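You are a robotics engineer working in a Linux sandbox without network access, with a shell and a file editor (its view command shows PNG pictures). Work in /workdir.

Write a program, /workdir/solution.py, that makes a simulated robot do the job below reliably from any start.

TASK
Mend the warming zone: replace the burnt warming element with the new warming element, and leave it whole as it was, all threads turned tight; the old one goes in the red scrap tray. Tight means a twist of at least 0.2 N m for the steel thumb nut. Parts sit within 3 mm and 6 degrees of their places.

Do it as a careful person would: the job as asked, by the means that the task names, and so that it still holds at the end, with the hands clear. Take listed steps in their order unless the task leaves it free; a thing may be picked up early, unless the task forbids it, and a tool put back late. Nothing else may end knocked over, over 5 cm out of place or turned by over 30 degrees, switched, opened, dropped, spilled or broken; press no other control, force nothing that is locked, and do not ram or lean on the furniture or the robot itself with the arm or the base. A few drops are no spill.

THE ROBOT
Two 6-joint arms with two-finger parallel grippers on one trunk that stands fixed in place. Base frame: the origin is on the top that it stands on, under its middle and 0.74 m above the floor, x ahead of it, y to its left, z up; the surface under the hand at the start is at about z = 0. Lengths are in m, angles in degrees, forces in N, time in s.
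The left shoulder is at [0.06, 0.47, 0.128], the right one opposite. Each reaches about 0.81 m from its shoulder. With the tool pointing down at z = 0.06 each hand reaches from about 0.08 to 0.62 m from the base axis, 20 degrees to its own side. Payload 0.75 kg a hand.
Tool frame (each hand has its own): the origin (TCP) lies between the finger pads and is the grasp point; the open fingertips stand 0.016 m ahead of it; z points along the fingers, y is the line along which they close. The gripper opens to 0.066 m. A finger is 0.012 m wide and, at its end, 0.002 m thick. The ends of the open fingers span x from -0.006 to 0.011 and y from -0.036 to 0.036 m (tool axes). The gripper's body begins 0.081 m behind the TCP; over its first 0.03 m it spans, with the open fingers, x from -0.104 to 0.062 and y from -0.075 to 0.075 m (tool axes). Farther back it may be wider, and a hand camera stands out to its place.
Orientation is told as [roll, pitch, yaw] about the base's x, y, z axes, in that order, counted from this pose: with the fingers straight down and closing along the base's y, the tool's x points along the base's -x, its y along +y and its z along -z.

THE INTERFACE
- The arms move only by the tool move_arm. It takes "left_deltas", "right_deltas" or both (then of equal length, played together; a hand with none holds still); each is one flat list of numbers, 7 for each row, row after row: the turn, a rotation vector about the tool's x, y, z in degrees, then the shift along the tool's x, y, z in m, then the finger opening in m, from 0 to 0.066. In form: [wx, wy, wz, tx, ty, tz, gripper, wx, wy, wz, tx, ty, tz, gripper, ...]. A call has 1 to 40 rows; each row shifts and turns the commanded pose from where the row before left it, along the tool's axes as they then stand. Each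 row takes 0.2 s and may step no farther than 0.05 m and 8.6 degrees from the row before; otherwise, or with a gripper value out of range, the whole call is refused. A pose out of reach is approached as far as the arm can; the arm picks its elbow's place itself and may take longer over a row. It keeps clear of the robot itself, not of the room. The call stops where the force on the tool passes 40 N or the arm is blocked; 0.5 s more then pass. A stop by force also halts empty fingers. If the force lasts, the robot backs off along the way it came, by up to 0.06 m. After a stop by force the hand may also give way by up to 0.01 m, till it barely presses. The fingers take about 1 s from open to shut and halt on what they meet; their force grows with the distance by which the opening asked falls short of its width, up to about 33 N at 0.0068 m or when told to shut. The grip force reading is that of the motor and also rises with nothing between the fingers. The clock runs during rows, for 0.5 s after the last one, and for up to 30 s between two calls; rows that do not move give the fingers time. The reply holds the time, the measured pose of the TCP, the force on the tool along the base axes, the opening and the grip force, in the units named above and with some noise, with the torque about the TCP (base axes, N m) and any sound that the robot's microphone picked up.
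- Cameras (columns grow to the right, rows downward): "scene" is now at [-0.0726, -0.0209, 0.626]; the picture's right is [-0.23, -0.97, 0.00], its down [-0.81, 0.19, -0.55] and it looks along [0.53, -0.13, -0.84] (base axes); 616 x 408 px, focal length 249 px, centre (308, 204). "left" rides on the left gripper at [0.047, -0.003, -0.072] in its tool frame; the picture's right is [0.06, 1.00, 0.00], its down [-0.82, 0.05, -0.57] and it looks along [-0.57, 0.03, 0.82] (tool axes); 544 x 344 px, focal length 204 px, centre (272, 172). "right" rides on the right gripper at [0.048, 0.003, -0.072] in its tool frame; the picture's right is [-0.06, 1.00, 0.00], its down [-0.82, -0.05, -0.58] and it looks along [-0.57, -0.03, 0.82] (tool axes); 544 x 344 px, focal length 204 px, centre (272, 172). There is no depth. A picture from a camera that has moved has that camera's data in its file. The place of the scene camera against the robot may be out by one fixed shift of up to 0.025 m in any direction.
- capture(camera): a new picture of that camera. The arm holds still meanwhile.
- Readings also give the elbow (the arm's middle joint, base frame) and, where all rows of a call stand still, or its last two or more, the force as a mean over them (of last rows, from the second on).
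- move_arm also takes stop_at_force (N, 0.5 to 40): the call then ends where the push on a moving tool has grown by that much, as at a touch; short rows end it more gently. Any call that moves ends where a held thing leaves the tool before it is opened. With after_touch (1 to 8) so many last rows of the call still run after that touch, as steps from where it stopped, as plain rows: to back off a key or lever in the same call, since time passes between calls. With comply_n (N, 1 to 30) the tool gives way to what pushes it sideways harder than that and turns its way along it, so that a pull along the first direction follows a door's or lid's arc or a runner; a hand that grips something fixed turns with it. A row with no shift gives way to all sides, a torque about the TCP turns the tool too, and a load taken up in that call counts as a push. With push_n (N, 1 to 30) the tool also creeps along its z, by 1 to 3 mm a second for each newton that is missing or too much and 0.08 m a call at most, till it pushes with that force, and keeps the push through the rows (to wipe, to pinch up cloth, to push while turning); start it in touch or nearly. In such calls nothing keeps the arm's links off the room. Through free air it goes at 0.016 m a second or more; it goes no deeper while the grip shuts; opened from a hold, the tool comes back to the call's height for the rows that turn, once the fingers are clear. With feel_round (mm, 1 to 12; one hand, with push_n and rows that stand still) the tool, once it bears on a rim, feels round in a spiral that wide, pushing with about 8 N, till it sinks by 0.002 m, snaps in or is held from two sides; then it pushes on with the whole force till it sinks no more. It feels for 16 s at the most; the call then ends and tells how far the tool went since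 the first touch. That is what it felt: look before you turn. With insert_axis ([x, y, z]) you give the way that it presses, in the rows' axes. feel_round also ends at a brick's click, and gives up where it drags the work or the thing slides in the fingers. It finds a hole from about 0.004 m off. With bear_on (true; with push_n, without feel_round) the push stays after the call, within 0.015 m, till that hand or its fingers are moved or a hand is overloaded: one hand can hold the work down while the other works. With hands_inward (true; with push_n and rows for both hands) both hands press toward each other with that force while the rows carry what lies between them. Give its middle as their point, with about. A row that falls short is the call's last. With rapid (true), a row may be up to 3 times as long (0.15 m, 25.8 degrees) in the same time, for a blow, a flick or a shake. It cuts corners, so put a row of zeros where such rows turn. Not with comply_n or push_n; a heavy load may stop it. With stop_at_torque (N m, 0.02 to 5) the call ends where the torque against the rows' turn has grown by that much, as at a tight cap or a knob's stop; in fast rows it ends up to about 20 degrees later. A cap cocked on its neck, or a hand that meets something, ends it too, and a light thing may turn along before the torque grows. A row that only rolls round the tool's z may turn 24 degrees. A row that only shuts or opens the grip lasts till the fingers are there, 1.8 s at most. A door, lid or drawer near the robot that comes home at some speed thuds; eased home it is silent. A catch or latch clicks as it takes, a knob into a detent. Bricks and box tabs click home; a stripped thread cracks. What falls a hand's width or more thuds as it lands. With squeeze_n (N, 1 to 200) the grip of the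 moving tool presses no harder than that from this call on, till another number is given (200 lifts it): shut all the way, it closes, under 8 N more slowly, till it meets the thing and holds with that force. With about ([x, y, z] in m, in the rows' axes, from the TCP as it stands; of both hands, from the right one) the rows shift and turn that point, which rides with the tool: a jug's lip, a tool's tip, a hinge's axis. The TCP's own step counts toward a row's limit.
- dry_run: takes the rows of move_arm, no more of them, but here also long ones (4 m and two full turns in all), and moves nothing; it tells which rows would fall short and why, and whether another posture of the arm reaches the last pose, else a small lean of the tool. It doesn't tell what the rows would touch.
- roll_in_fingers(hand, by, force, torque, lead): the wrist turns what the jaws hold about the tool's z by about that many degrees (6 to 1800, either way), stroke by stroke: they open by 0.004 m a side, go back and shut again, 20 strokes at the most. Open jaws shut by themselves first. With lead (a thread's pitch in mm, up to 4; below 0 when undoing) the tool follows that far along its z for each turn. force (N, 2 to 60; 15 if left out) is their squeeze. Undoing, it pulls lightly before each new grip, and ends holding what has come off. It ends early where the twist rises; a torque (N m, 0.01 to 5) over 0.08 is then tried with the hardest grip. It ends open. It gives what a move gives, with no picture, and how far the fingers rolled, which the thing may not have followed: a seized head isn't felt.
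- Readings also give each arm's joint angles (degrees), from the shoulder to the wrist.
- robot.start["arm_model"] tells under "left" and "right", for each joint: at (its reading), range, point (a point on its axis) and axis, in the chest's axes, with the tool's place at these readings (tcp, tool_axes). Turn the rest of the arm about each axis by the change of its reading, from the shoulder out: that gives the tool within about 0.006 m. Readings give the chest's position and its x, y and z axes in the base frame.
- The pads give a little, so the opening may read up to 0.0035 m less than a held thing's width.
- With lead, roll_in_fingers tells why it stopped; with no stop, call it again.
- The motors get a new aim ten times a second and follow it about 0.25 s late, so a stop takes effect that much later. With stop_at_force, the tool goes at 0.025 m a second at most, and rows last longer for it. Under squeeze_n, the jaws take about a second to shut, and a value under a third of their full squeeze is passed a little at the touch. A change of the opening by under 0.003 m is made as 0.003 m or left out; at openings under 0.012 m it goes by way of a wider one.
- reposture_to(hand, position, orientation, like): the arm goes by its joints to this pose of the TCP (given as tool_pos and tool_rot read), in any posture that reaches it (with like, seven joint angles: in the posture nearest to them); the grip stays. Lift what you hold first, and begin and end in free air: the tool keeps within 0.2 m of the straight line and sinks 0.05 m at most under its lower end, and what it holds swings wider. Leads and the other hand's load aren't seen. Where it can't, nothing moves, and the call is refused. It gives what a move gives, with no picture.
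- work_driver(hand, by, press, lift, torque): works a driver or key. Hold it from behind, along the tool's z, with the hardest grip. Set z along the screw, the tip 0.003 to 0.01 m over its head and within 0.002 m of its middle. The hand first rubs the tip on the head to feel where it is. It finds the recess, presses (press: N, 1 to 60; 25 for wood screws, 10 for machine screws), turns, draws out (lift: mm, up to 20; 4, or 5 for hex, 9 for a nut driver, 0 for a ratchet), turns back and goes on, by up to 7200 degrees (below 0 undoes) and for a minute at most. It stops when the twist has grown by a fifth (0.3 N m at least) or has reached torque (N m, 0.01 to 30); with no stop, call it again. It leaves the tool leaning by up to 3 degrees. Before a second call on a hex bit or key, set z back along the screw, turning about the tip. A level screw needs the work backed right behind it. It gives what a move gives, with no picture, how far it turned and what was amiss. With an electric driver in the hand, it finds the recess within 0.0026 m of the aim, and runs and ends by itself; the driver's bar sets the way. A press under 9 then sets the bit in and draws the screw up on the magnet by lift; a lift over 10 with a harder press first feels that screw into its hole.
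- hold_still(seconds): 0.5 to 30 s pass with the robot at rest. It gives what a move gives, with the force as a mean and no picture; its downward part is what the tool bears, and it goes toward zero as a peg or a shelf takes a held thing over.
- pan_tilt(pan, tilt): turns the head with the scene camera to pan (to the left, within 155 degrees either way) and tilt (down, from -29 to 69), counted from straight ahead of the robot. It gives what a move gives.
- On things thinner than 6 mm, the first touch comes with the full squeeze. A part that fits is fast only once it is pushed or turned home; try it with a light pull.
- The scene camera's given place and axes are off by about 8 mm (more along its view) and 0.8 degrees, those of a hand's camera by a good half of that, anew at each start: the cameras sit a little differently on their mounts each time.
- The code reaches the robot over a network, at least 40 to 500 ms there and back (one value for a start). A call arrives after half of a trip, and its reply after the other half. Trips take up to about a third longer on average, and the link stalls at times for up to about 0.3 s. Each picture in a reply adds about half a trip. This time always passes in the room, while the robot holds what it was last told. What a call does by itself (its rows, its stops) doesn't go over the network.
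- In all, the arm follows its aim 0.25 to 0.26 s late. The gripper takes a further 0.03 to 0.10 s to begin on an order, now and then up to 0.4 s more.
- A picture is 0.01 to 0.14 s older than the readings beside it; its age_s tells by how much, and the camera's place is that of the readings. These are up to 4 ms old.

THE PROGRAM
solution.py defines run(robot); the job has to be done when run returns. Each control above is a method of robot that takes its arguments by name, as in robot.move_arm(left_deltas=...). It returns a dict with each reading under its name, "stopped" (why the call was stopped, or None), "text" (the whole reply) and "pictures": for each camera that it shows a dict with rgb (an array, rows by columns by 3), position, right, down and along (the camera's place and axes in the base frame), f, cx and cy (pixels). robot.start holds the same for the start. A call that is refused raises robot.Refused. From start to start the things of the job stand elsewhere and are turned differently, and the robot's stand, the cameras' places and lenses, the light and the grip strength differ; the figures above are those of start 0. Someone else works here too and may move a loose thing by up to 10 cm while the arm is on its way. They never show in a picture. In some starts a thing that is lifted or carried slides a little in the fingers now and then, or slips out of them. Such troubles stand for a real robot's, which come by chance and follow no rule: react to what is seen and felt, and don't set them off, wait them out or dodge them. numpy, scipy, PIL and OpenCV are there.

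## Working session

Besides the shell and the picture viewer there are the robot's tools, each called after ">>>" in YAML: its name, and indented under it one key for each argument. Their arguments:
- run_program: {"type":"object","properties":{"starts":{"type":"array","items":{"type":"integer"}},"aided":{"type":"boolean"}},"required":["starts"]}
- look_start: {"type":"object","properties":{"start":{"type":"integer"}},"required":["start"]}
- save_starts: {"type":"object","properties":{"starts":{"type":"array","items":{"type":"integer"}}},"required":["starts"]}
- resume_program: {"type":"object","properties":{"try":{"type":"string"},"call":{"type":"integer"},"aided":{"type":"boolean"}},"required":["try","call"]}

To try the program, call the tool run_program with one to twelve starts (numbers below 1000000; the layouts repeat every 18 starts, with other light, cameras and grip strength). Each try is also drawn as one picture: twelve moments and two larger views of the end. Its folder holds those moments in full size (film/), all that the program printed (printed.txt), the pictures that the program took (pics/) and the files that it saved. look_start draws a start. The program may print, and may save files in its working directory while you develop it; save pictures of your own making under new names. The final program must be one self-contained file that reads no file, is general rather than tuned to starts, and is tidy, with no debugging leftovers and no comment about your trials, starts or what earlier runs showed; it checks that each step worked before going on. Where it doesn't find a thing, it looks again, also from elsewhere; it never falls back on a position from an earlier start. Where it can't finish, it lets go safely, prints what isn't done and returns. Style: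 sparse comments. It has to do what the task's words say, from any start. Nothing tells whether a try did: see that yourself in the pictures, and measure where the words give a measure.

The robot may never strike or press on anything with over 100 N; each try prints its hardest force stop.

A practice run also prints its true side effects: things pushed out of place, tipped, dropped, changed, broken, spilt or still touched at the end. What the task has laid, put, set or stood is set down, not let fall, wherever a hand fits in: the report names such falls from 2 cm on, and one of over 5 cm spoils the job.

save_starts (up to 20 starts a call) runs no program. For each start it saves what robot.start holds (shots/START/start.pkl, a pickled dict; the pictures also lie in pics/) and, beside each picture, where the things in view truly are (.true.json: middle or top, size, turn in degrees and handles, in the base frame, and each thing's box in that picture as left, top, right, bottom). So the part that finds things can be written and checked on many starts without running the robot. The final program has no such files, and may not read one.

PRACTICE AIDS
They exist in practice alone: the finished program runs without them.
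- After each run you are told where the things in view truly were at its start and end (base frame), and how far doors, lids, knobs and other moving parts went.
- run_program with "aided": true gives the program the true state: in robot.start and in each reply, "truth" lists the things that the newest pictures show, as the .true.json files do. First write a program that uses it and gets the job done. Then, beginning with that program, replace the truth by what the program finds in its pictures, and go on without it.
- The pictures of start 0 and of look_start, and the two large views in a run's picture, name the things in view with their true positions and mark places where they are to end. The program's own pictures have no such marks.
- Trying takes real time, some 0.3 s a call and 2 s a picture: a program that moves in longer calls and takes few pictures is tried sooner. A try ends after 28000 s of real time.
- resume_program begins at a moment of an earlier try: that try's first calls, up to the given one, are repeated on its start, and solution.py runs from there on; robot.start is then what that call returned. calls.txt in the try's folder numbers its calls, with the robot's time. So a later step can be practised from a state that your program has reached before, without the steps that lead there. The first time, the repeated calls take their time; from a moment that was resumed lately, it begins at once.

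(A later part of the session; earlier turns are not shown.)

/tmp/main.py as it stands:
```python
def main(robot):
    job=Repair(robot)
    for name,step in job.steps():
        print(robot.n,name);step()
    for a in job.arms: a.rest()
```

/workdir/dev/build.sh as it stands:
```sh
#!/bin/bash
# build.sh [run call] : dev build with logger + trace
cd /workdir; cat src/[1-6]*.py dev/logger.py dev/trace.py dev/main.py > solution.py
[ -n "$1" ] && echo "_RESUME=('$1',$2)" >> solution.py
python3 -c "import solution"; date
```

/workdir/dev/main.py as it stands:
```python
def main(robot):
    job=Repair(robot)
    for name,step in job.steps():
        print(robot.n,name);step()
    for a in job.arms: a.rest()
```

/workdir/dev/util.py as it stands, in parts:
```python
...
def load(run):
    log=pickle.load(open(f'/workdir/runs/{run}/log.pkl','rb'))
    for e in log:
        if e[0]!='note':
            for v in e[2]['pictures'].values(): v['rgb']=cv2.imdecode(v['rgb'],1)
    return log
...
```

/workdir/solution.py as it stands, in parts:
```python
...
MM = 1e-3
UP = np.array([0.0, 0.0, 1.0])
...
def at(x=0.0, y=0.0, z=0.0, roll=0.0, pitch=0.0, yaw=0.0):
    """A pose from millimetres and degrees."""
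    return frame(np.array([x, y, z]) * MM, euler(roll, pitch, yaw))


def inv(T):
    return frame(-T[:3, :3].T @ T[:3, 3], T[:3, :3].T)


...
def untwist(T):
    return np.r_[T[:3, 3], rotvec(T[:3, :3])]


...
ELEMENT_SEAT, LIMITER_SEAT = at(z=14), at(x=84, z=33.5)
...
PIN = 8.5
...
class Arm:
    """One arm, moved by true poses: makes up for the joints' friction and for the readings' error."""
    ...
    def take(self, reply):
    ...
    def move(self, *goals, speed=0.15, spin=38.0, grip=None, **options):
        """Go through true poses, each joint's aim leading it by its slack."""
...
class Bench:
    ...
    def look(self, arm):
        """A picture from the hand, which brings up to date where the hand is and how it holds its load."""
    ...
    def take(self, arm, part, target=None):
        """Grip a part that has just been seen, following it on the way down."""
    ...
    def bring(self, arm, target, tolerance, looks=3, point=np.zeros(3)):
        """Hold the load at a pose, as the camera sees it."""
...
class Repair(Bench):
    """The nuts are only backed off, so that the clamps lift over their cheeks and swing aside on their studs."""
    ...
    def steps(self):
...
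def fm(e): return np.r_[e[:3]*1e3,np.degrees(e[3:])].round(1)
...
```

>>> resume_program:
  try: "011_start0"
  call: 156
  aided: true

```text
start 0: the program ran to its end; ended at 1068 s after 475 calls; force stops 0; side effects: none; picture: runs/012_start0/film.png
truly, at the start (base frame, m): new warming element middle [0.198, 0.26, 0.015], turned -35.0 degrees; hold-down clamp middle [0.283, 0.096, 0.049], turned -90.0 degrees; hold-down clamp middle [0.283, -0.066, 0.049], turned 90.0 degrees; heat limiter middle [0.299, 0.015, 0.041], turned -90.0 degrees; steel thumb nut middle [0.283, 0.11, 0.062], turned -90.0 degrees; steel thumb nut middle [0.283, -0.08, 0.062], turned -90.0 degrees; burnt warming element middle [0.275, 0.015, 0.029], turned -90.0 degrees; red scrap tray top [0.304, -0.334, 0.004], turned -107.0 degrees; warming zone leaflet middle [0.524, 0.049, 0.133], turned -89.0 degrees; red scrap tray middle [0.304, -0.334, 0.015], turned -107.0 degrees
truly, at the end (base frame, m): new warming element middle [0.275, 0.016, 0.029], turned -90.0 degrees; hold-down clamp middle [0.283, 0.097, 0.049], turned -90.0 degrees; hold-down clamp middle [0.283, -0.066, 0.049], turned 90.0 degrees; heat limiter middle [0.299, 0.015, 0.041], turned -90.0 degrees; steel thumb nut middle [0.283, 0.11, 0.062], turned -89.0 degrees; steel thumb nut middle [0.283, -0.08, 0.062], turned -84.0 degrees; burnt warming element middle [0.303, -0.339, 0.019], turned -64.0 degrees; red scrap tray top [0.304, -0.334, 0.004], turned -107.0 degrees; red scrap tray middle [0.304, -0.334, 0.015], turned -107.0 degrees; white burner switch middle [0.237, -0.561, 0.026], turned -97.0 degrees; white burner switch middle [0.332, -0.56, 0.026], turned -84.0 degrees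; brown burner switch middle [0.237, -0.645, 0.026], turned -86.0 degrees; brown burner switch middle [0.332, -0.645, 0.026], turned -93.0 degrees; red pilot light middle [0.413, -0.613, 0.018], turned 90.0 degrees; lamp holder middle [0.413, -0.635, 0.01], turned -90.0 degrees; orange pilot light middle [0.413, -0.657, 0.018], turned 90.0 degrees
.7 0.24 0.0238
   tq -180.0 0.22 0.0238
   tq -180.8 0.2 0.0238
   tq -182.0 0.28 0.0238
   tq -182.7 0.26 0.0238
   tq -183.9 0.23 0.0238
   tq -184.5 0.28 0.0238
   tq -185.6 0.29 0.0238
   tq -186.5 0.31 0.0238
   tq -187.4 0.3 0.0238
   tq -188.4 0.36 0.0238
   tq -189.3 0.34 0.0238
   tq -190.5 0.4 0.0238
   tq -191.2 0.37 0.0238
   tq -192.3 0.4 0.0238
   tq -193.0 0.39 0.0238
   tq -194.2 0.39 0.0238
   tq -195.2 0.45 0.0241
   tq -196.3 0.45 0.0241
   tq -197.3 0.45 0.0241
   tq -198.1 0.45 0.0241
   tq -199.4 0.4 0.0241
   tq -200.5 0.42 0.0241
490 putting back the right clamp
   496 clamp 91.2 z 48.4 err [-0.8  0.6  0.5] yaw -1 tilt 0/4
   lift 4.521214481250128 [-3.5 -7.3 -3.4]
   first [-0.02  0.01 -0.03] 0.0209
   drop -1.0000000000000009
   511 clamp -0.8 z 44.4 err [ 0.1 -0.3  0.6] yaw 1 tilt 1/0
511 tightening the right nut
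   run [0.08 0.14 0.05]
   run [ 0.1  -0.02  0.02]
   run [ 0.12 -0.09  0.04]
   run [-0.01 -0.12  0.07]
   run [ 0.06 -0.04  0.05]
   run [-0.06 -0.06  0.06]
   tq -9.8 0.04 0.0245
   tq -19.6 0.05 0.0245
   tq -29.4 0.05 0.0245
   tq -39.7 0.08 0.0245
   tq -49.4 0.07 0.0245
   tq -59.5 0.03 0.0245
   tq -69.5 0.06 0.0245
   tq -79.5 0.08 0.0245
   tq -89.2 0.09 0.0245
   tq -99.4 0.04 0.0245
   tq -102.4 0.08 0.0245
   tq -105.5 0.06 0.0245
   tq -108.5 0.06 0.0245
   tq -111.3 0.07 0.0245
   tq -114.2 0.06 0.0245
   tq -117.3 0.06 0.0245
   tq -120.4 0.07 0.0245
   tq -123.4 0.09 0.0245
   tq -126.2 0.04 0.0245
   tq -129.6 0.05 0.0245
   tq -132.3 0.04 0.0245
   tq -135.1 0.07 0.0245
   tq -138.8 0.05 0.0245
   tq -141.7 0.01 0.0245
   tq -144.6 0.01 0.0245
   tq -147.3 0.04 0.0245
   tq -150.7 0.03 0.0245
   tq -153.7 0.04 0.0245
   tq -156.7 0.05 0.0245
   tq -159.7 0.04 0.0245
   tq -162.4 0.12 0.0245
   tq -163.4 0.12 0.0245
   tq -164.5 0.08 0.0245
   tq -167.5 0.07 0.0241
   tq -171.0 -0.07 0.0238
   tq -173.4 0.14 0.0238
   tq -173.9 0.14 0.0238
   tq -174.7 0.16 0.0238
   tq -176.1 0.15 0.0238
   tq -177.0 0.13 0.0238
   tq -177.7 0.16 0.0238
   tq -178.8 0.2 0.0238
   tq -180.1 0.21 0.0238
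   tq -180.6 0.26 0.0238
   tq -181.7 0.24 0.0238
   tq -182.5 0.28 0.0238
   tq -183.6 0.28 0.0238
   tq -184.8 0.27 0.0238
   tq -185.7 0.32 0.0238
   tq -186.2 0.35 0.0238
   tq -187.7 0.29 0.0238
   tq -188.5 0.32 0.0238
   tq -189.5 0.33 0.0238
   tq -190.4 0.35 0.0238
   tq -191.6 0.32 0.0238
   tq -192.5 0.35 0.0238
   tq -193.9 0.35 0.0241
   tq -194.6 0.31 0.0241
   tq -196.0 0.32 0.0241
   tq -197.0 0.27 0.0241
```

View /workdir/runs/012_start0/film.png

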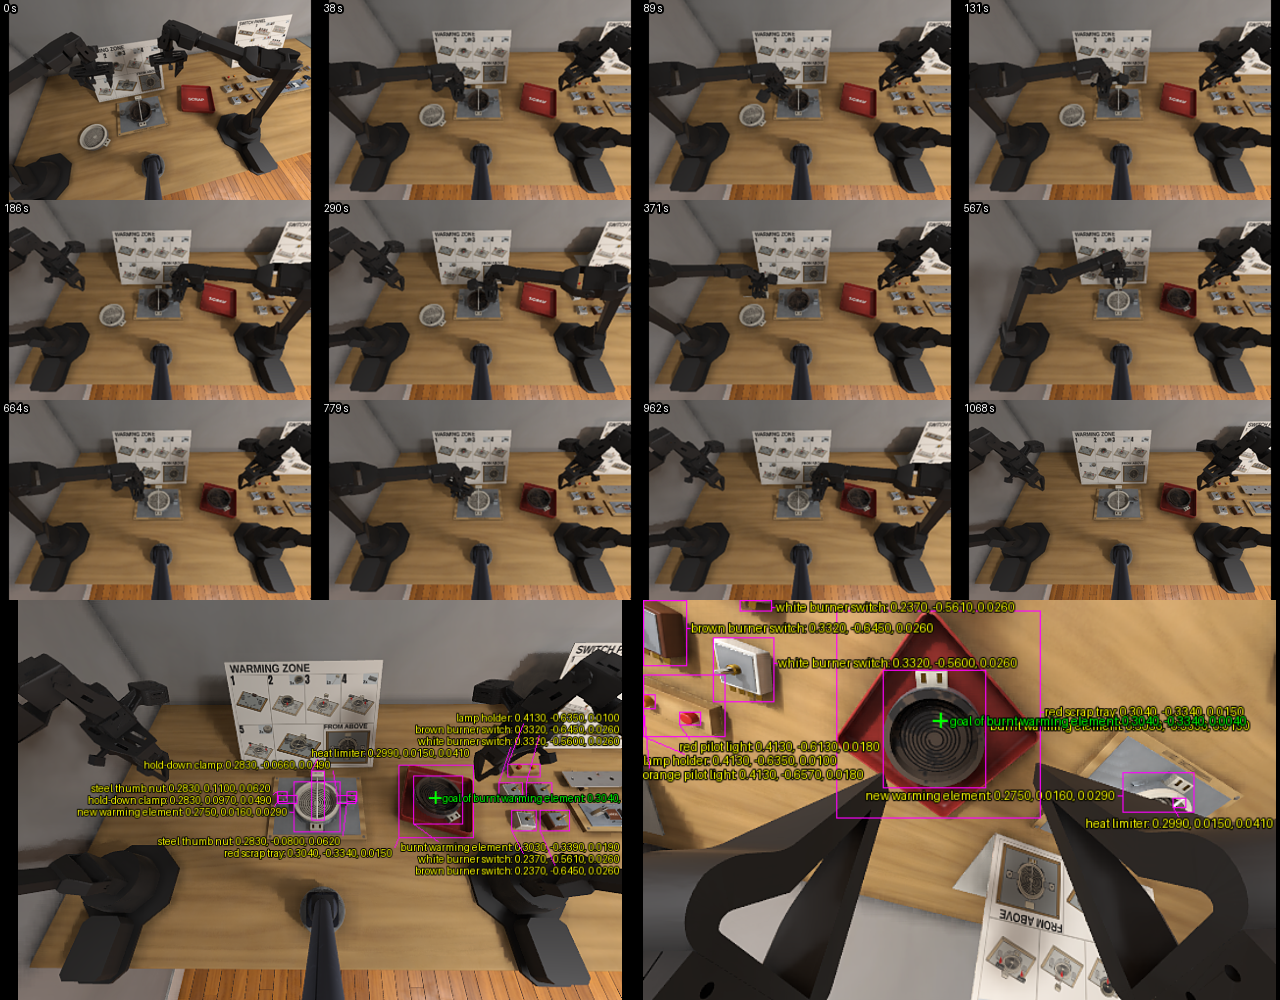

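```bash
cd /workdir && sed -n '/LIVE/,/putting back the right/p' runs/012_start0/printed.txt | awk '/tq/{printf "%s %s |", $2,$3; next}{print}'
```

```text
==== LIVE from 156
   156 clamp 90.2 z 47.5 err [ 0.2  0.4 -0.7] yaw -0 tilt 1/4
156 taking out the limiter
   160 seek new element True ['0.74+0.75', '0.82+0.86', '0.86+0.95'] err [ 0.2 -0.1  1.7] yaw 0 tilt 1/0
   162 seek scrap tray True ['0.86+0.95', '0.82+0.86', '0.66+0.59'] err [ 2.9 -2.9 -6.4] yaw -1 tilt 2/0
   164 seek limiter True ['0.66+0.59', '0.71+0.37', '0.84+0.93'] err [-0.   0.1 -0.1] yaw 0 tilt 1/0
   168 track limiter 0.96+0.62 err [-0.  -0.  -1.6] yaw -0 tilt 1/0
   172 track limiter 0.95+0.51 err [-0.   0.  -2.1] yaw -0 tilt 1/0
   176 track limiter 0.93+0.37 err [-0.1  0.1 -1.4] yaw -0 tilt 1/0
   181 hold [-0.  0. -0.  0.  0.  0.] err [ 0.   0.2 -1.7] yaw -0 tilt 1/0
   182 left heard: pop
   pull 0.01343299034485955 [-0.9  2.4 -2.6]
   187 hold [-0.1  0.  -0.7  0.   1.  -0. ] err [-0.3 -0.   0.8] yaw -0 tilt 0/0
   187 route n 22 z 0.067 to [0.33 0.2  0.01] -90
   187 route n 22 z 0.067 to [0.33 0.2  0.01] -90
   190 hold [-0.   0.  -0.6 -0.1  0.6 -0. ] err [-0.3  0.6 -0.3] yaw -0 tilt 0/0
   192 hold [ 0.1  0.1 -0.9 -0.   0.2 -0.1] err [0.5 0.5 0.4] yaw -0 tilt 9/8
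   194 hold [-0.7 -0.2  0.  -0.5  1.5 -0.3] err [-1.5 -0.9  2.2] yaw 1 tilt 6/8
   197 hold [ 0.6  0.   0.7 -0.4 -2.8 -0.1] err [-0.1 -1.3 -4.8] yaw 0 tilt 12/9
205 scrapping the burnt element
   209 seek scrap tray True ['0.85+0.88', '0.66+0.59', '0.67+0.60'] err [ 3.1 -3.1 -6.8] yaw -1 tilt 2/0
   211 seek burnt element True ['0.67+0.60', '0.49+0.52', '0.73+0.50'] err [0.2 0.3 0. ] yaw 0 tilt 0/0
   215 track burnt element 0.78+0.48 err [-0.3  0.3  1.1] yaw 1 tilt 1/0
   218 track burnt element 0.78+0.47 err [-0.3  0.3  0.8] yaw 0 tilt 1/0
   222 track burnt element 0.74+0.30 err [-0.4  0.2  0.1] yaw 0 tilt 1/0
   224 hold [-0. -0.  0.  0.  0.  0.] err [-0.7 -0.   0.4] yaw 1 tilt 0/0
   224 route n 23 z 0.042 to [ 0.31 -0.34  0.  ] 27
   228 hold [-0.2 -1.   1.1 -1.3 -1.4  0. ] err [ 0.6  0.2 -0.9] yaw 1 tilt 2/2
   230 hold [-0.2 -1.   1.2 -1.2 -1.4 -0.1] err [1.1 0.  1.1] yaw 1 tilt 1/1
   232 hold [ 0.2  0.  -0.5 -1.8 -1.1 -0.6] err [-0.1 -0.6  0.8] yaw 1 tilt 1/1
   235 hold [ 0.3  0.  -0.6 -1.8 -1.3 -0.7] err [-1.4 -0.4  1.1] yaw 1 tilt 0/1
   down -6.400000000000003
242 fitting the new element
   246 seek new element True ['0.74+0.36', '0.88+0.92', '0.88+0.92'] err [-0.2  0.6  0.9] yaw 0 tilt 1/0
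   250 track new element 0.82+0.57 err [-0.6 -0.1  0.9] yaw 0 tilt 0/0
   254 track new element 0.82+0.45 err [-0.4 -0.   0.5] yaw 0 tilt 0/0
   257 track new element 0.93+0.32 err [-0.2 -0.2  0. ] yaw 0 tilt 1/0
   259 hold [0. 0. 0. 0. 0. 0.] err [-0.  -0.  -0.7] yaw 0 tilt 1/0
   259 route n 17 z 0.042 to [0.28 0.01 0.01] 0
   261 hold [ 0.   0.   0.3  0.4 -0.1  0.1] err [-0.4 -0.2 -1.7] yaw -0 tilt 2/0
   263 hold [-0.   0.   0.3  0.9 -0.4  0.2] err [ 0.2 -0.8 -1.7] yaw -0 tilt 1/2
   265 hold [ 0.1  0.  -0.1  0.8 -0.6  0.2] err [-0.2 -0.2 -1.4] yaw 0 tilt 1/3
   270 hold [ 0.   0.1 -0.2  0.8 -0.5  0. ] err [-0.7 -1.2 -1.3] yaw 0 tilt 1/2
   273 hold [ 0.1  0.1 -0.1  0.9 -0.5  0. ] err [-0.7 -0.9 -1.3] yaw 0 tilt 0/2
   277 hold [ 0.1  0.1 -0.2  0.7 -0.5  0. ] err [-0.5 -0.8 -1.5] yaw 0 tilt 0/2
   281 hold [ 0.1  0.1 -0.2  0.8 -0.5  0.1] err [-0.3 -0.7 -1.7] yaw 0 tilt 0/2
   hover [-0.3  0.2 13.4 -0.4 -0.2  0.1]
   289 hold [-0.2  0.2 -0.2  1.3  0.4  0. ] err [-0.2 -1.  -0.9] yaw 0 tilt 1/1
   down [-1.4 -0.1  0.  -0.2  0.8  0. ] [ 0.8 -4.   8.9]
292 plugging in the limiter
   295 seek limiter True ['0.89+0.07', '0.91+0.86', '0.92+0.86'] err [ 0.2 -2.5 -7.2] yaw -1 tilt 12/8
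   299 track limiter 0.80+0.63 err [-0.5  0.2  1.1] yaw -0 tilt 8/8
   302 track limiter 0.81+0.58 err [-0.7  0.3  2.2] yaw -0 tilt 7/8
   307 track limiter 0.90+0.50 err [-0.8  0.2  1.5] yaw -0 tilt 8/8
   311 hold [ 0. -0.  0.  0.  0.  0.] err [-0.2 -0.6 -2.4] yaw -0 tilt 10/8
   311 route n 13 z 0.074 to [0.36 0.01 0.03] 0
   313 hold [ 0.2  0.  -0.2  0.2 -0.6 -0.3] err [-0.1 -0.  -4.3] yaw 1 tilt 11/8
   315 hold [ 0.1 -0.1 -0.2  0.1 -0.1  0.1] err [ 0.3  0.6 -4. ] yaw -1 tilt 0/3
   320 hold [ 0.1 -0.1 -0.7  0.   0.4  0.2] err [ 0.6 -0.2 -2.8] yaw 0 tilt 1/2
   324 hold [-0.  -0.2 -0.7 -0.1  0.7  0.1] err [ 0.4 -0.1 -2.5] yaw 0 tilt 1/2
   328 hold [ 0.  -0.2 -0.6 -0.2  0.5  0.2] err [ 0.6  0.6 -2.8] yaw -0 tilt 1/2
   332 hold [ 0.  -0.2 -0.6 -0.1  0.5  0.1] err [ 0.   0.5 -2.2] yaw 0 tilt 0/2
   hover [-0.   0.6  8.9  0.1  0.3  0.1]
   338 hold [ 0.1 -0.2 -0.5 -0.3  0.4  0.1] err [-0.1 -0.2 -3.4] yaw 0 tilt 0/2
   down [ 1.  -0.1  4.3  0.  -0.2  0. ] [1.5 0.  2.5]
   push left p [366.55  11.74  58.72] F [0.2 0.7 7.1] M [ 0.09  0.04 -0.05] w 0.0367  []
   push left p [366.55  11.74  58.13] F [ 4.2 -5.7 15.1] M [0.06 0.11 0.  ] w 0.0367  []
   341 left heard: snap
   push left p [366.45  11.82  57.74] F [ 5.6 -9.2 17.3] M [ 0.6  -0.03 -0.01] w 0.0367  ['heard: snap']
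   push left p [366.25  11.73  57.44] F [-1.5  1.5 14. ] M [-0.11 -0.31  0.04] w 0.0367  []
   push left p [366.35  11.72  57.34] F [  6.9 -10.   23.5] M [ 0.04  0.06 -0.01] w 0.0367  []
   push left p [366.34  11.72  57.34] F [  6.7 -11.   28.5] M [0.13 0.15 0.  ] w 0.0367  []
   345 hold [ 0.1 -0.3 -0.9 -0.4 -0.1  0.1] err [-0.2 -0.1 -1.9] yaw -0 tilt 1/0
   down [-0.1 -0.2 -0.6  0.2 -0.7 -0.1] [  6.7 -11.   28.5]
348 putting back the left clamp
   353 clamp 90.4 z 47.7 err [ 0.3  0.2 -0.4] yaw 1 tilt 0/0
   lift 4.9522774528368085 [-1.  -0.2 -3.5]
   first [ 0.06  0.   -0.01] 0.0209
   drop -4.199999999999996
   374 clamp 0.2 z 43.6 err [-0.5 -0.  -0.4] yaw 0 tilt 0/0
374 tightening the left nut
   run [0.05 0.01 0.01]
   run [-0.08 -0.17  0.03]
   run [-0.02 -0.09  0.  ]
   run [ 0.22  0.15 -0.02]
   run [ 0.05 -0.03  0.04]
   run [-0.09 -0.09  0.05]
-9.6 0.04 |-19.6 0.06 |-29.6 0.04 |-39.6 0.02 |-49.2 0.04 |-59.4 0.04 |-69.7 0.01 |-79.5 0.02 |-89.3 0.03 |-99.4 0.05 |-102.9 0.01 |-105.4 0.06 |-108.9 0.02 |-111.8 0.06 |-114.7 0.02 |-117.8 0.02 |-120.7 0.02 |-123.3 0.04 |-127.0 0.04 |-129.6 0.04 |-132.5 0.05 |-135.4 0.07 |-138.8 0.04 |-141.6 0.08 |-144.6 0.03 |-147.7 0.02 |-150.7 0.04 |-153.7 0.04 |-156.6 0.06 |-159.3 0.03 |-162.4 0.03 |-165.6 0.05 |-168.5 0.03 |-171.4 0.01 |-174.3 0.05 |-177.0 0.17 |-178.1 0.18 |-178.7 0.24 |-180.0 0.22 |-180.8 0.2 |-182.0 0.28 |-182.7 0.26 |-183.9 0.23 |-184.5 0.28 |-185.6 0.29 |-186.5 0.31 |-187.4 0.3 |-188.4 0.36 |-189.3 0.34 |-190.5 0.4 |-191.2 0.37 |-192.3 0.4 |-193.0 0.39 |-194.2 0.39 |-195.2 0.45 |-196.3 0.45 |-197.3 0.45 |-198.1 0.45 |-199.4 0.4 |-200.5 0.42 |490 putting back the right clamp
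```

```bash
cd /workdir && python3 - <<'E'
import pickle,numpy as np
log=[e for e in pickle.load(open('runs/012_start0/log.pkl','rb')) if e[0]!='note']
print(log[0][2]['truth'][4])
for e in log[440:495]+log[-50:]:
    r=e[2]
    t=[t for t in r.get('truth',[]) if 'nut' in t['name']]
    if e[0]=='move_arm':
        s='left' if 'left_deltas' in e[1] else 'right'
        print(r['call'],s,r[s+'_tool_rot'][2],r[s+'_moment'][2],r[s+'_gripper_width'],r[s+'_grasp_force'],r[s+'_force'],[(x['yaw'],x['centre'][2]) for x in t], list(r['pictures']))
E
```

```text
{'name': 'steel thumb nut', 'centre': [0.283, 0.11, 0.062], 'size': [0.026, 0.026, 0.015], 'yaw': -90.0, 'tilt': 0, 'foot_top_z': [0.054, 0.069]}
440 left -16.7 0.02 0.0238 33.3 [2.0, -3.1, 0.6] [(-5.0, 0.062), (141.0, 0.067)] []
441 left -19.6 0.06 0.0238 32.9 [3.0, -6.0, 1.3] [(-8.0, 0.062), (141.0, 0.067)] []
442 left -22.5 0.02 0.0238 33.1 [1.6, -1.8, 0.1] [(-11.0, 0.062), (141.0, 0.067)] []
443 left -25.6 0.02 0.0238 32.9 [1.1, -2.0, 0.2] [(-14.0, 0.062), (141.0, 0.067)] []
444 left -28.5 0.02 0.0238 33.8 [2.0, -4.2, 0.0] [(-17.0, 0.062), (141.0, 0.067)] []
445 left -31.1 0.04 0.0238 32.7 [1.4, -3.3, 0.5] [(-19.0, 0.062), (141.0, 0.067)] []
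446 left -34.8 0.04 0.0238 34.1 [0.1, -1.6, -0.6] [(-23.0, 0.062), (141.0, 0.067)] []
447 left -37.4 0.04 0.0238 33.2 [1.6, -5.1, 0.4] [(-25.0, 0.062), (141.0, 0.067)] []
448 left -40.3 0.05 0.0238 32.5 [3.7, -7.4, 5.6] [(-28.0, 0.062), (141.0, 0.067)] []
449 left -43.3 0.07 0.0238 32.7 [2.9, -5.0, 1.7] [(-31.0, 0.062), (141.0, 0.067)] []
450 left -46.7 0.04 0.0238 32.7 [0.7, -3.5, -0.4] [(-35.0, 0.062), (141.0, 0.067)] []
451 left -49.5 0.08 0.0238 33.0 [3.5, -4.9, 2.2] [(-37.0, 0.062), (141.0, 0.067)] []
452 left -52.5 0.03 0.0238 32.6 [0.7, -2.2, -1.3] [(-40.0, 0.062), (141.0, 0.067)] []
453 left -55.6 0.02 0.0238 33.7 [3.8, -7.6, -0.1] [(-43.0, 0.062), (141.0, 0.067)] []
454 left -58.6 0.04 0.0238 33.2 [2.9, -6.1, 0.6] [(-46.0, 0.062), (141.0, 0.067)] []
455 left -61.6 0.04 0.0238 33.2 [1.2, -6.7, 0.6] [(-49.0, 0.062), (141.0, 0.067)] []
456 left -64.5 0.06 0.0238 33.3 [2.8, -5.6, 0.5] [(-52.0, 0.062), (141.0, 0.067)] []
457 left -67.3 0.03 0.0238 32.2 [2.3, -5.8, 3.0] [(-55.0, 0.062), (141.0, 0.067)] []
458 left -70.3 0.03 0.0238 32.7 [3.3, -6.5, 3.4] [(-58.0, 0.062), (141.0, 0.067)] []
459 left -73.5 0.05 0.0238 32.7 [2.3, -6.2, 3.8] [(-61.0, 0.062), (141.0, 0.067)] []
460 left -76.5 0.03 0.0238 33.3 [3.3, -8.3, 5.2] [(-64.0, 0.062), (141.0, 0.067)] []
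461 left -79.4 0.01 0.0238 32.9 [2.8, -8.4, 5.4] [(-67.0, 0.062), (141.0, 0.067)] []
462 left -82.3 0.05 0.0238 33.5 [-0.5, -3.0, 0.0] [(-70.0, 0.062), (141.0, 0.067)] []
463 left -85.0 0.17 0.0238 33.3 [0.1, -4.0, 2.6] [(-72.0, 0.062), (141.0, 0.067)] []
464 left -86.1 0.18 0.0238 33.3 [1.9, -7.8, 3.8] [(-73.0, 0.062), (141.0, 0.067)] []
465 left -86.7 0.24 0.0238 33.1 [-0.7, -1.6, -1.0] [(-74.0, 0.062), (141.0, 0.067)] []
466 left -88.0 0.22 0.0238 33.1 [1.2, -4.1, 2.2] [(-75.0, 0.062), (141.0, 0.067)] []
467 left -88.8 0.2 0.0238 32.9 [0.5, -3.7, 2.8] [(-76.0, 0.062), (141.0, 0.067)] []
468 left -90.0 0.28 0.0238 32.9 [0.7, -2.6, 4.6] [(-77.0, 0.062), (141.0, 0.067)] []
469 left -90.7 0.26 0.0238 33.1 [0.3, -5.0, 4.4] [(-77.0, 0.062), (141.0, 0.067)] []
470 left -91.9 0.23 0.0238 33.0 [-0.1, -3.6, 4.7] [(-78.0, 0.062), (141.0, 0.067)] []
471 left -92.5 0.28 0.0238 33.1 [-0.5, -4.5, 5.6] [(-79.0, 0.062), (141.0, 0.067)] []
472 left -93.6 0.29 0.0238 33.4 [0.3, -3.9, 5.5] [(-79.0, 0.062), (141.0, 0.067)] []
473 left -94.5 0.31 0.0238 32.8 [-0.7, -1.2, 1.7] [(-80.0, 0.062), (141.0, 0.067)] []
474 left -95.4 0.3 0.0238 32.8 [-0.9, -0.7, 1.5] [(-81.0, 0.062), (141.0, 0.067)] []
475 left -96.4 0.36 0.0238 32.9 [-0.6, -0.1, 1.7] [(-81.0, 0.062), (141.0, 0.067)] []
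476 left -97.3 0.34 0.0238 32.8 [-0.8, 0.5, 1.6] [(-82.0, 0.062), (141.0, 0.067)] []
477 left -98.5 0.4 0.0238 33.5 [-1.5, 0.4, 2.1] [(-83.0, 0.062), (141.0, 0.067)] []
478 left -99.2 0.37 0.0238 32.7 [-2.0, -1.6, 1.2] [(-83.0, 0.062), (141.0, 0.067)] []
479 left -100.3 0.4 0.0238 32.5 [-1.5, -0.3, 1.9] [(-84.0, 0.062), (141.0, 0.067)] []
480 left -101.0 0.39 0.0238 32.8 [-0.7, 0.5, 2.0] [(-84.0, 0.062), (141.0, 0.067)] []
481 left -102.2 0.39 0.0238 33.2 [-1.7, -0.8, 1.8] [(-85.0, 0.062), (141.0, 0.067)] []
482 left -103.2 0.45 0.0241 33.0 [-2.2, -1.6, 1.8] [(-86.0, 0.062), (141.0, 0.067)] []
483 left -104.2 0.45 0.0241 33.1 [-1.8, -1.4, 1.1] [(-87.0, 0.062), (141.0, 0.067)] []
484 left -105.2 0.45 0.0241 33.2 [-2.4, 1.3, -0.3] [(-87.0, 0.062), (141.0, 0.067)] []
485 left -105.9 0.45 0.0241 33.4 [-3.4, 1.0, -0.1] [(-87.0, 0.062), (141.0, 0.067)] []
486 left -107.2 0.4 0.0241 33.0 [-2.9, -0.8, -0.1] [(-88.0, 0.062), (141.0, 0.067)] []
487 left -108.3 0.42 0.0241 32.7 [-1.2, -1.3, 0.0] [(-88.0, 0.062), (141.0, 0.067)] []
488 left -108.5 0.02 0.0241 33.1 [-2.8, 4.9, 0.8] [(-89.0, 0.062), (141.0, 0.067)] []
489 left -108.5 -0.01 0.036 0.1 [-0.1, 0.0, -0.2] [(-89.0, 0.062), (141.0, 0.067)] []
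490 left -108.5 0.0 0.036 0.1 [-0.2, 0.3, -3.0] [(-89.0, 0.062), (141.0, 0.067)] []
491 left -108.6 0.01 0.036 0.1 [0.2, -0.1, -4.1] [(-89.0, 0.062), (141.0, 0.067)] []
492 left -29.2 -0.02 0.0659 0.0 [3.4, -2.8, 1.2] [(-89.0, 0.062), (141.0, 0.067)] []
493 right 91.9 0.0 0.04 0.0 [-0.9, -2.5, 0.7] [(-89.0, 0.062), (141.0, 0.067)] []
582 right 93.3 0.06 0.0245 32.6 [9.0, 14.9, 0.0] [(-89.0, 0.062), (-27.0, 0.062)] []
583 right 90.2 0.07 0.0245 32.9 [9.2, 16.0, -2.7] [(-89.0, 0.062), (-30.0, 0.062)] []
584 right 87.2 0.09 0.0245 32.6 [10.3, 16.3, -1.1] [(-89.0, 0.062), (-33.0, 0.062)] []
585 right 84.4 0.04 0.0245 32.8 [8.7, 11.5, -4.0] [(-89.0, 0.062), (-36.0, 0.062)] []
586 right 81.0 0.05 0.0245 33.3 [7.2, 12.3, -3.9] [(-89.0, 0.062), (-39.0, 0.062)] []
587 right 78.3 0.04 0.0245 32.6 [7.7, 11.9, -3.8] [(-89.0, 0.062), (-42.0, 0.062)] []
588 right 75.4 0.07 0.0245 32.8 [7.5, 11.3, -2.2] [(-89.0, 0.062), (-45.0, 0.062)] []
589 right 71.8 0.05 0.0245 32.9 [9.1, 13.7, -1.1] [(-89.0, 0.062), (-48.0, 0.062)] []
590 right 68.9 0.01 0.0245 33.3 [10.1, 14.5, -0.3] [(-89.0, 0.062), (-51.0, 0.062)] []
591 right 66.0 0.01 0.0245 33.1 [8.4, 13.5, 0.6] [(-89.0, 0.062), (-54.0, 0.062)] []
592 right 63.2 0.04 0.0245 32.8 [7.6, 12.3, -1.1] [(-89.0, 0.062), (-57.0, 0.062)] []
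593 right 59.9 0.03 0.0245 33.1 [9.4, 11.7, -1.7] [(-89.0, 0.062), (-60.0, 0.062)] []
594 right 56.9 0.04 0.0245 33.1 [10.1, 13.3, -0.6] [(-89.0, 0.062), (-63.0, 0.062)] []
595 right 53.9 0.05 0.0245 32.1 [9.0, 13.3, 0.3] [(-89.0, 0.062), (-66.0, 0.062)] []
596 right 50.9 0.04 0.0245 33.5 [9.9, 13.7, -0.9] [(-89.0, 0.062), (-69.0, 0.062)] []
597 right 48.2 0.12 0.0245 33.2 [6.8, 11.0, 0.1] [(-89.0, 0.062), (-71.0, 0.062)] []
598 right 47.2 0.12 0.0245 33.3 [7.5, 9.8, -0.7] [(-89.0, 0.062), (-71.0, 0.062)] []
599 right 46.2 0.08 0.0245 33.0 [8.3, 9.0, -0.5] [(-89.0, 0.062), (-71.0, 0.062)] []
600 right 43.1 0.07 0.0241 32.8 [4.8, 7.7, 0.1] [(-89.0, 0.062), (-71.0, 0.062)] []
601 right 39.7 -0.07 0.0238 32.3 [4.1, 5.6, -2.6] [(-89.0, 0.062), (-71.0, 0.062)] []
602 right 37.3 0.14 0.0238 33.4 [5.0, 6.8, -0.2] [(-89.0, 0.062), (-72.0, 0.062)] []
603 right 36.7 0.14 0.0238 32.8 [4.9, 7.7, 0.3] [(-89.0, 0.062), (-72.0, 0.062)] []
604 right 35.9 0.16 0.0238 33.2 [5.9, 8.0, -0.1] [(-89.0, 0.062), (-72.0, 0.062)] []
605 right 34.5 0.15 0.0238 32.8 [4.4, 6.5, 0.4] [(-89.0, 0.062), (-73.0, 0.062)] []
606 right 33.6 0.13 0.0238 32.9 [6.4, 9.4, -0.2] [(-89.0, 0.062), (-74.0, 0.062)] []
607 right 32.9 0.16 0.0238 32.9 [5.3, 8.6, 0.4] [(-89.0, 0.062), (-74.0, 0.062)] []
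608 right 31.8 0.2 0.0238 33.2 [4.8, 7.1, 0.6] [(-89.0, 0.062), (-75.0, 0.062)] []
609 right 30.5 0.21 0.0238 33.2 [5.8, 8.3, 0.9] [(-89.0, 0.062), (-76.0, 0.062)] []
610 right 30.0 0.26 0.0238 33.4 [4.1, 6.5, -0.5] [(-89.0, 0.062), (-76.0, 0.062)] []
611 right 28.9 0.24 0.0238 32.8 [5.6, 8.7, -0.4] [(-89.0, 0.062), (-77.0, 0.062)] []
612 right 28.1 0.28 0.0238 32.7 [4.6, 6.1, -0.8] [(-89.0, 0.062), (-77.0, 0.062)] []
613 right 27.0 0.28 0.0238 33.0 [5.2, 7.9, 0.5] [(-89.0, 0.062), (-78.0, 0.062)] []
614 right 25.8 0.27 0.0238 32.8 [5.5, 8.3, 0.6] [(-89.0, 0.062), (-79.0, 0.062)] []
615 right 25.0 0.32 0.0238 33.1 [5.7, 6.7, -0.4] [(-89.0, 0.062), (-79.0, 0.062)] []
616 right 24.4 0.35 0.0238 32.3 [3.7, 6.3, 0.2] [(-89.0, 0.062), (-80.0, 0.062)] []
617 right 22.9 0.29 0.0238 33.2 [4.8, 7.9, 1.0] [(-89.0, 0.062), (-80.0, 0.062)] []
618 right 22.2 0.32 0.0238 33.0 [2.1, 2.7, -0.5] [(-89.0, 0.062), (-81.0, 0.062)] []
619 right 21.2 0.33 0.0238 33.5 [3.1, 3.6, 0.7] [(-89.0, 0.062), (-81.0, 0.062)] []
620 right 20.3 0.35 0.0238 33.0 [2.1, 3.4, -2.7] [(-89.0, 0.062), (-82.0, 0.062)] []
621 right 19.1 0.32 0.0238 32.9 [2.7, 3.0, -0.5] [(-89.0, 0.062), (-82.0, 0.062)] []
622 right 18.2 0.35 0.0238 33.7 [2.6, 2.7, -0.7] [(-89.0, 0.062), (-82.0, 0.062)] []
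623 right 16.9 0.35 0.0241 33.0 [1.6, 3.9, -0.1] [(-89.0, 0.062), (-83.0, 0.062)] []
624 right 16.2 0.31 0.0241 33.2 [2.5, 2.7, -2.4] [(-89.0, 0.062), (-83.0, 0.062)] []
625 right 14.8 0.32 0.0241 33.3 [3.5, 4.8, -0.2] [(-89.0, 0.062), (-83.0, 0.062)] []
626 right 13.9 0.27 0.0241 32.8 [5.4, 7.3, 0.9] [(-89.0, 0.062), (-83.0, 0.062)] []
627 right 13.7 0.06 0.0241 33.1 [3.6, 6.2, 0.1] [(-89.0, 0.062), (-84.0, 0.062)] []
628 right 13.7 0.01 0.036 0.0 [1.9, 2.0, -0.9] [(-89.0, 0.062), (-84.0, 0.062)] []
629 right 13.6 0.05 0.036 0.1 [1.0, 1.4, -3.8] [(-89.0, 0.062), (-84.0, 0.062)] []
630 right 13.3 0.01 0.036 0.1 [0.6, 1.7, -2.9] [(-89.0, 0.062), (-84.0, 0.062)] []
631 right 32.0 -0.03 0.0659 0.1 [2.7, 2.7, 0.8] [(-89.0, 0.062), (-84.0, 0.062)] []
```

```bash
cd /workdir && head -3 runs/012_start0/calls.txt | cut -c1-200; tail -2 runs/012_start0/calls.txt | cut -c1-200; ls runs/012_start0
```

```text
1 2.4 s move_arm
2 2.8 s capture
3 5.5 s move_arm
630 1065.1 s move_arm
631 1067.9 s move_arm
calls.txt
film
film.png
log.pkl
pics
printed.txt
solution.py
```

```bash
cd /workdir && dev/build.sh 012_start0 332 && cat >> solution.py <<'E'
class Done(Exception): pass
_feel=Arm.feel
def feel(arm,*a,**k):
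    if arm.robot.n<332: return _feel(arm,*a,**k)
    job=JOB;seat=job.board@LIMITER_SEAT
    for dx,dy,yaw in ((1,0,0),(-1,0,0),(2,0,0),(-2,0,0),(3,0,0),(-3,0,0),(0,1,0),(0,-1,0),(0,2,0),(0,-2,0),(0,0,5),(2.5,2.5,0)):
        arm.move(seat@at(dx,dy,PIN+5,yaw=yaw)@inv(arm.hold),speed=.03)
        job.bring(arm,seat@at(dx,dy,PIN+3.5,yaw=yaw),.35,2,-PIN*MM*UP)
        h=fm(untwist(inv(seat)@job.limiter.pose))
        _feel(arm,-h[2]+3.5,step=2)
        job.look(arm)
        print('EXP',(dx,dy,yaw),'hover',h,'down',fm(untwist(inv(seat)@job.limiter.pose)),arm.force)
        if dx==2.5:
            r=arm.robot.move_arm(left_deltas=[0,0,0,0,0,0,0]*5,push_n=15,feel_round=5);arm.take(r);print(r['text'])
            job.look(arm);print('EXP round',fm(untwist(inv(seat)@job.limiter.pose)),arm.force)
        else: _feel(arm,8,step=4)
    raise Done
Arm.feel=feel
def main(robot):
    global JOB
    JOB=job=Repair(robot)
    try:
        for name,step in job.steps(): step()
    except Done: pass
E
```

```text
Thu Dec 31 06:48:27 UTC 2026
```

>>> resume_program:
  try: "012_start0"
  call: 332
  aided: true

```text
start 0: the program ran to its end; ended at 856 s after 191 calls; force stops 0; side effects: warmer limiter is still touched; picture: runs/013_start0/film.png
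truly, at the start (base frame, m): new warming element middle [0.198, 0.26, 0.015], turned -35.0 degrees; hold-down clamp middle [0.283, 0.096, 0.049], turned -90.0 degrees; hold-down clamp middle [0.283, -0.066, 0.049], turned 90.0 degrees; heat limiter middle [0.299, 0.015, 0.041], turned -90.0 degrees; steel thumb nut middle [0.283, 0.11, 0.062], turned -90.0 degrees; steel thumb nut middle [0.283, -0.08, 0.062], turned -90.0 degrees; burnt warming element middle [0.275, 0.015, 0.029], turned -90.0 degrees; red scrap tray top [0.304, -0.334, 0.004], turned -107.0 degrees; warming zone leaflet middle [0.524, 0.049, 0.133], turned -89.0 degrees; red scrap tray middle [0.304, -0.334, 0.015], turned -107.0 degrees
truly, at the end (base frame, m): new warming element middle [0.275, 0.016, 0.029], turned -90.0 degrees; hold-down clamp middle [0.296, 0.11, 0.053], turned -1.0 degrees; hold-down clamp middle [0.297, -0.081, 0.053], turned 0.0 degrees; heat limiter middle [0.299, 0.015, 0.042], turned -90.0 degrees; steel thumb nut middle [0.283, 0.11, 0.067], turned 140.0 degrees; steel thumb nut middle [0.283, -0.08, 0.067], turned 141.0 degrees; burnt warming element middle [0.303, -0.339, 0.019], turned -64.0 degrees; red scrap tray top [0.304, -0.334, 0.004], turned -107.0 degrees; warming zone leaflet middle [0.524, 0.049, 0.133], turned -89.0 degrees; red scrap tray middle [0.304, -0.334, 0.015], turned -107.0 degrees; white burner switch middle [0.237, -0.561, 0.026], turned -97.0 degrees; white burner switch middle [0.332, -0.56, 0.026], turned -84.0 degrees; brown burner switch middle [0.237, -0.645, 0.026], turned -86.0 degrees; red pilot light middle [0.413, -0.613, 0.018], turned 90.0 degrees; brown burner switch middle [0.332, -0.645, 0.026], turned -93.0 degrees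; lamp holder middle [0.413, -0.635, 0.01], turned -90.0 degrees
ilt 0/2
   479 hold [ 0.1 -0.3 -0.7 -0.5  0.5  0. ] err [ 0.1  0.1 -2.7] yaw -0 tilt 1/2
EXP (0, 2, 0) hover [-1.1  2.2 13.8 -0.1  0.2 -0.1] down [ 0.1  0.7  6.2 -0.6 -0.3 -0.3] [ 1.1 -1.5  1.1]
   485 hold [-0.1 -0.2 -0.7 -0.5  0.9 -0. ] err [ 0.1 -0.3 -2.3] yaw 0 tilt 0/2
   489 hold [-0.  -0.2 -0.6 -0.5  0.7 -0. ] err [ 0.2 -0.2 -2. ] yaw -0 tilt 0/2
EXP (0, -2, 0) hover [ 0.1 -2.1 12.8  0.2  0.3  0.1] down [ 0.2 -2.3  8.4  0.2  0.1 -0.2] [ 0.7 -0.7 12.2]
   497 hold [-0.  -0.2 -0.8 -0.2  0.7  0. ] err [ 0.2  0.4 -2.7] yaw -0 tilt 0/2
   501 hold [-0.1 -0.1 -0.9  0.2  1.  -0. ] err [ 0.3  0.1 -1.8] yaw 0 tilt 1/2
   505 hold [-0.1 -0.1 -0.8 -0.1  0.9  0. ] err [ 0.1 -0.4 -1.6] yaw 0 tilt 1/2
EXP (0, 0, 5) hover [ 0.   0.  12.3 -0.7  0.4  5.1] down [-0.2  0.6  8.5 -0.4  0.3  5.1] [ 1.6 -1.9  7.4]
   512 hold [-0.1 -0.1 -1.1  0.3  1.2  0. ] err [-0.  -0.  -1.2] yaw -0 tilt 0/1
   516 hold [-0.2 -0.1 -1.1  0.3  1.4  0. ] err [-0.2 -0.2 -1.3] yaw -0 tilt 1/1
   521 hold [-0.2 -0.1 -0.9  0.1  1.2  0.1] err [ 0.4  0.6 -1.4] yaw -0 tilt 0/1
EXP (2.5, 2.5, 0) hover [ 2.8  2.7 12.4 -0.2  0.6 -0. ] down [ 3.4  1.5  8.7 -0.2  0.4 -0.1] [ 3.2 -4.3  8.5]
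   522 left STOP stopped in row 5 (left hand): it sank and bears again, or is held from two sides; the commanded pose is now the measured one
t: 854.8
left_tool_pos: [0.3685, 0.0158, 0.0568]
left_tool_rot: [-3.0, 1.0, 0.9]
left_force: [2.1, -1.2, 4.9]
left_mean force: [1.54, -1.01, 9.33]
left_moment: [0.14, 0.14, -0.01]
left_gripper_width: 0.0367
left_grasp_force: 32.9
left_joint angles: [54.9, 42.6, 0.0, 57.5, 2.6, 78.0, 55.3]
left_elbow: [0.202, 0.268, 0.309]
right_tool_pos: [0.2424, -0.3389, 0.2478]
right_tool_rot: [-0.6, -4.1, 31.6]
right_force: [0.4, 0.4, 0.0]
right_mean force: [0.01, -0.03, 0.05]
right_moment: [-0.04, -0.01, 0.03]
right_gripper_width: 0.0659
right_grasp_force: 0.0
right_joint angles: [36.6, -28.0, 0.0, 113.0, -1.0, 91.0, 4.9]
right_elbow: [-0.0109, -0.523, 0.4209]
left joints allow a turn about the tool's z of: [230.0, -120.0]
the left tool went since the first touch: [-0.0038, -0.0011, -0.0079]
chest position: [0.0002, 0.0001, 0.1281]
chest axes: [[1.0, 0.0, 0.0001], [0.0, 1.0, 0.0], [-0.0001, 0.0, 1.0]]
head pan, tilt: [0.1, 60.0]
stopped in row 5 (left hand): it sank and bears again, or is held from two sides; the commanded pose is now the measured one
   523 hold [-0.1 -0.2 -0.7 -0.1  0.7  0.1] err [-0.3  0.2 -2.3] yaw -0 tilt 2/2
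EXP round [-0.2 -0.2  0.6 -1.5 -1.1 -0.2] [ 2.1 -1.2  4.9]
```

```bash
cd /workdir && grep -E "EXP|heard" runs/013_start0/printed.txt
```

```text
   182 left heard: pop
EXP (1, 0, 0) hover [ 1.7 -1.4 12.   0.2  0.4  0.1] down [ 0.6 -0.1  0.7  0.3 -0.1  0.1] [ 2.2 -4.8  7.3]
EXP (-1, 0, 0) hover [-2.   0.6  9.7  0.2 -0.2  0. ] down [ 0.2  0.6  5.6 -0.1 -0.4  0.1] [ 1.7 -2.4  0.8]
EXP (2, 0, 0) hover [ 1.2 -0.4 11.   0.5  1.1  0. ] down [0.8 0.  2.8 0.9 0.8 0.1] [ 0.5 -1.7  2.1]
EXP (-2, 0, 0) hover [-1.6 -1.8 13.9 -0.5  0.4 -0.4] down [-1.5 -1.8  8.5 -0.7 -0.2 -0.3] [-1.   0.4  9.2]
EXP (3, 0, 0) hover [ 3.2 -0.1 11.2  0.1  1.   0.1] down [ 3.   0.4  8.5 -0.   0.7  0.2] [ 2.2 -4.2 15. ]
EXP (-3, 0, 0) hover [-2.3 -1.1 12.3 -0.3 -0.9  0.3] down [-1.7 -1.1  9.5 -0.3 -1.1 -0.2] [-0.9 -0.2  1.6]
EXP (0, 1, 0) hover [-0.   1.1 12.  -0.   0.3 -0.1] down [ 0.2  0.5  3.3  0.1 -0.3  0. ] [ 1.6 -4.   3.1]
EXP (0, -1, 0) hover [-0.1 -3.3 11.6  0.1  0.4  0.3] down [-0.6 -2.3  8.4  0.3  0.4  0.3] [0.3 0.2 7.4]
EXP (0, 2, 0) hover [-1.1  2.2 13.8 -0.1  0.2 -0.1] down [ 0.1  0.7  6.2 -0.6 -0.3 -0.3] [ 1.1 -1.5  1.1]
EXP (0, -2, 0) hover [ 0.1 -2.1 12.8  0.2  0.3  0.1] down [ 0.2 -2.3  8.4  0.2  0.1 -0.2] [ 0.7 -0.7 12.2]
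EXP (0, 0, 5) hover [ 0.   0.  12.3 -0.7  0.4  5.1] down [-0.2  0.6  8.5 -0.4  0.3  5.1] [ 1.6 -1.9  7.4]
EXP (2.5, 2.5, 0) hover [ 2.8  2.7 12.4 -0.2  0.6 -0. ] down [ 3.4  1.5  8.7 -0.2  0.4 -0.1] [ 3.2 -4.3  8.5]
EXP round [-0.2 -0.2  0.6 -1.5 -1.1 -0.2] [ 2.1 -1.2  4.9]
```

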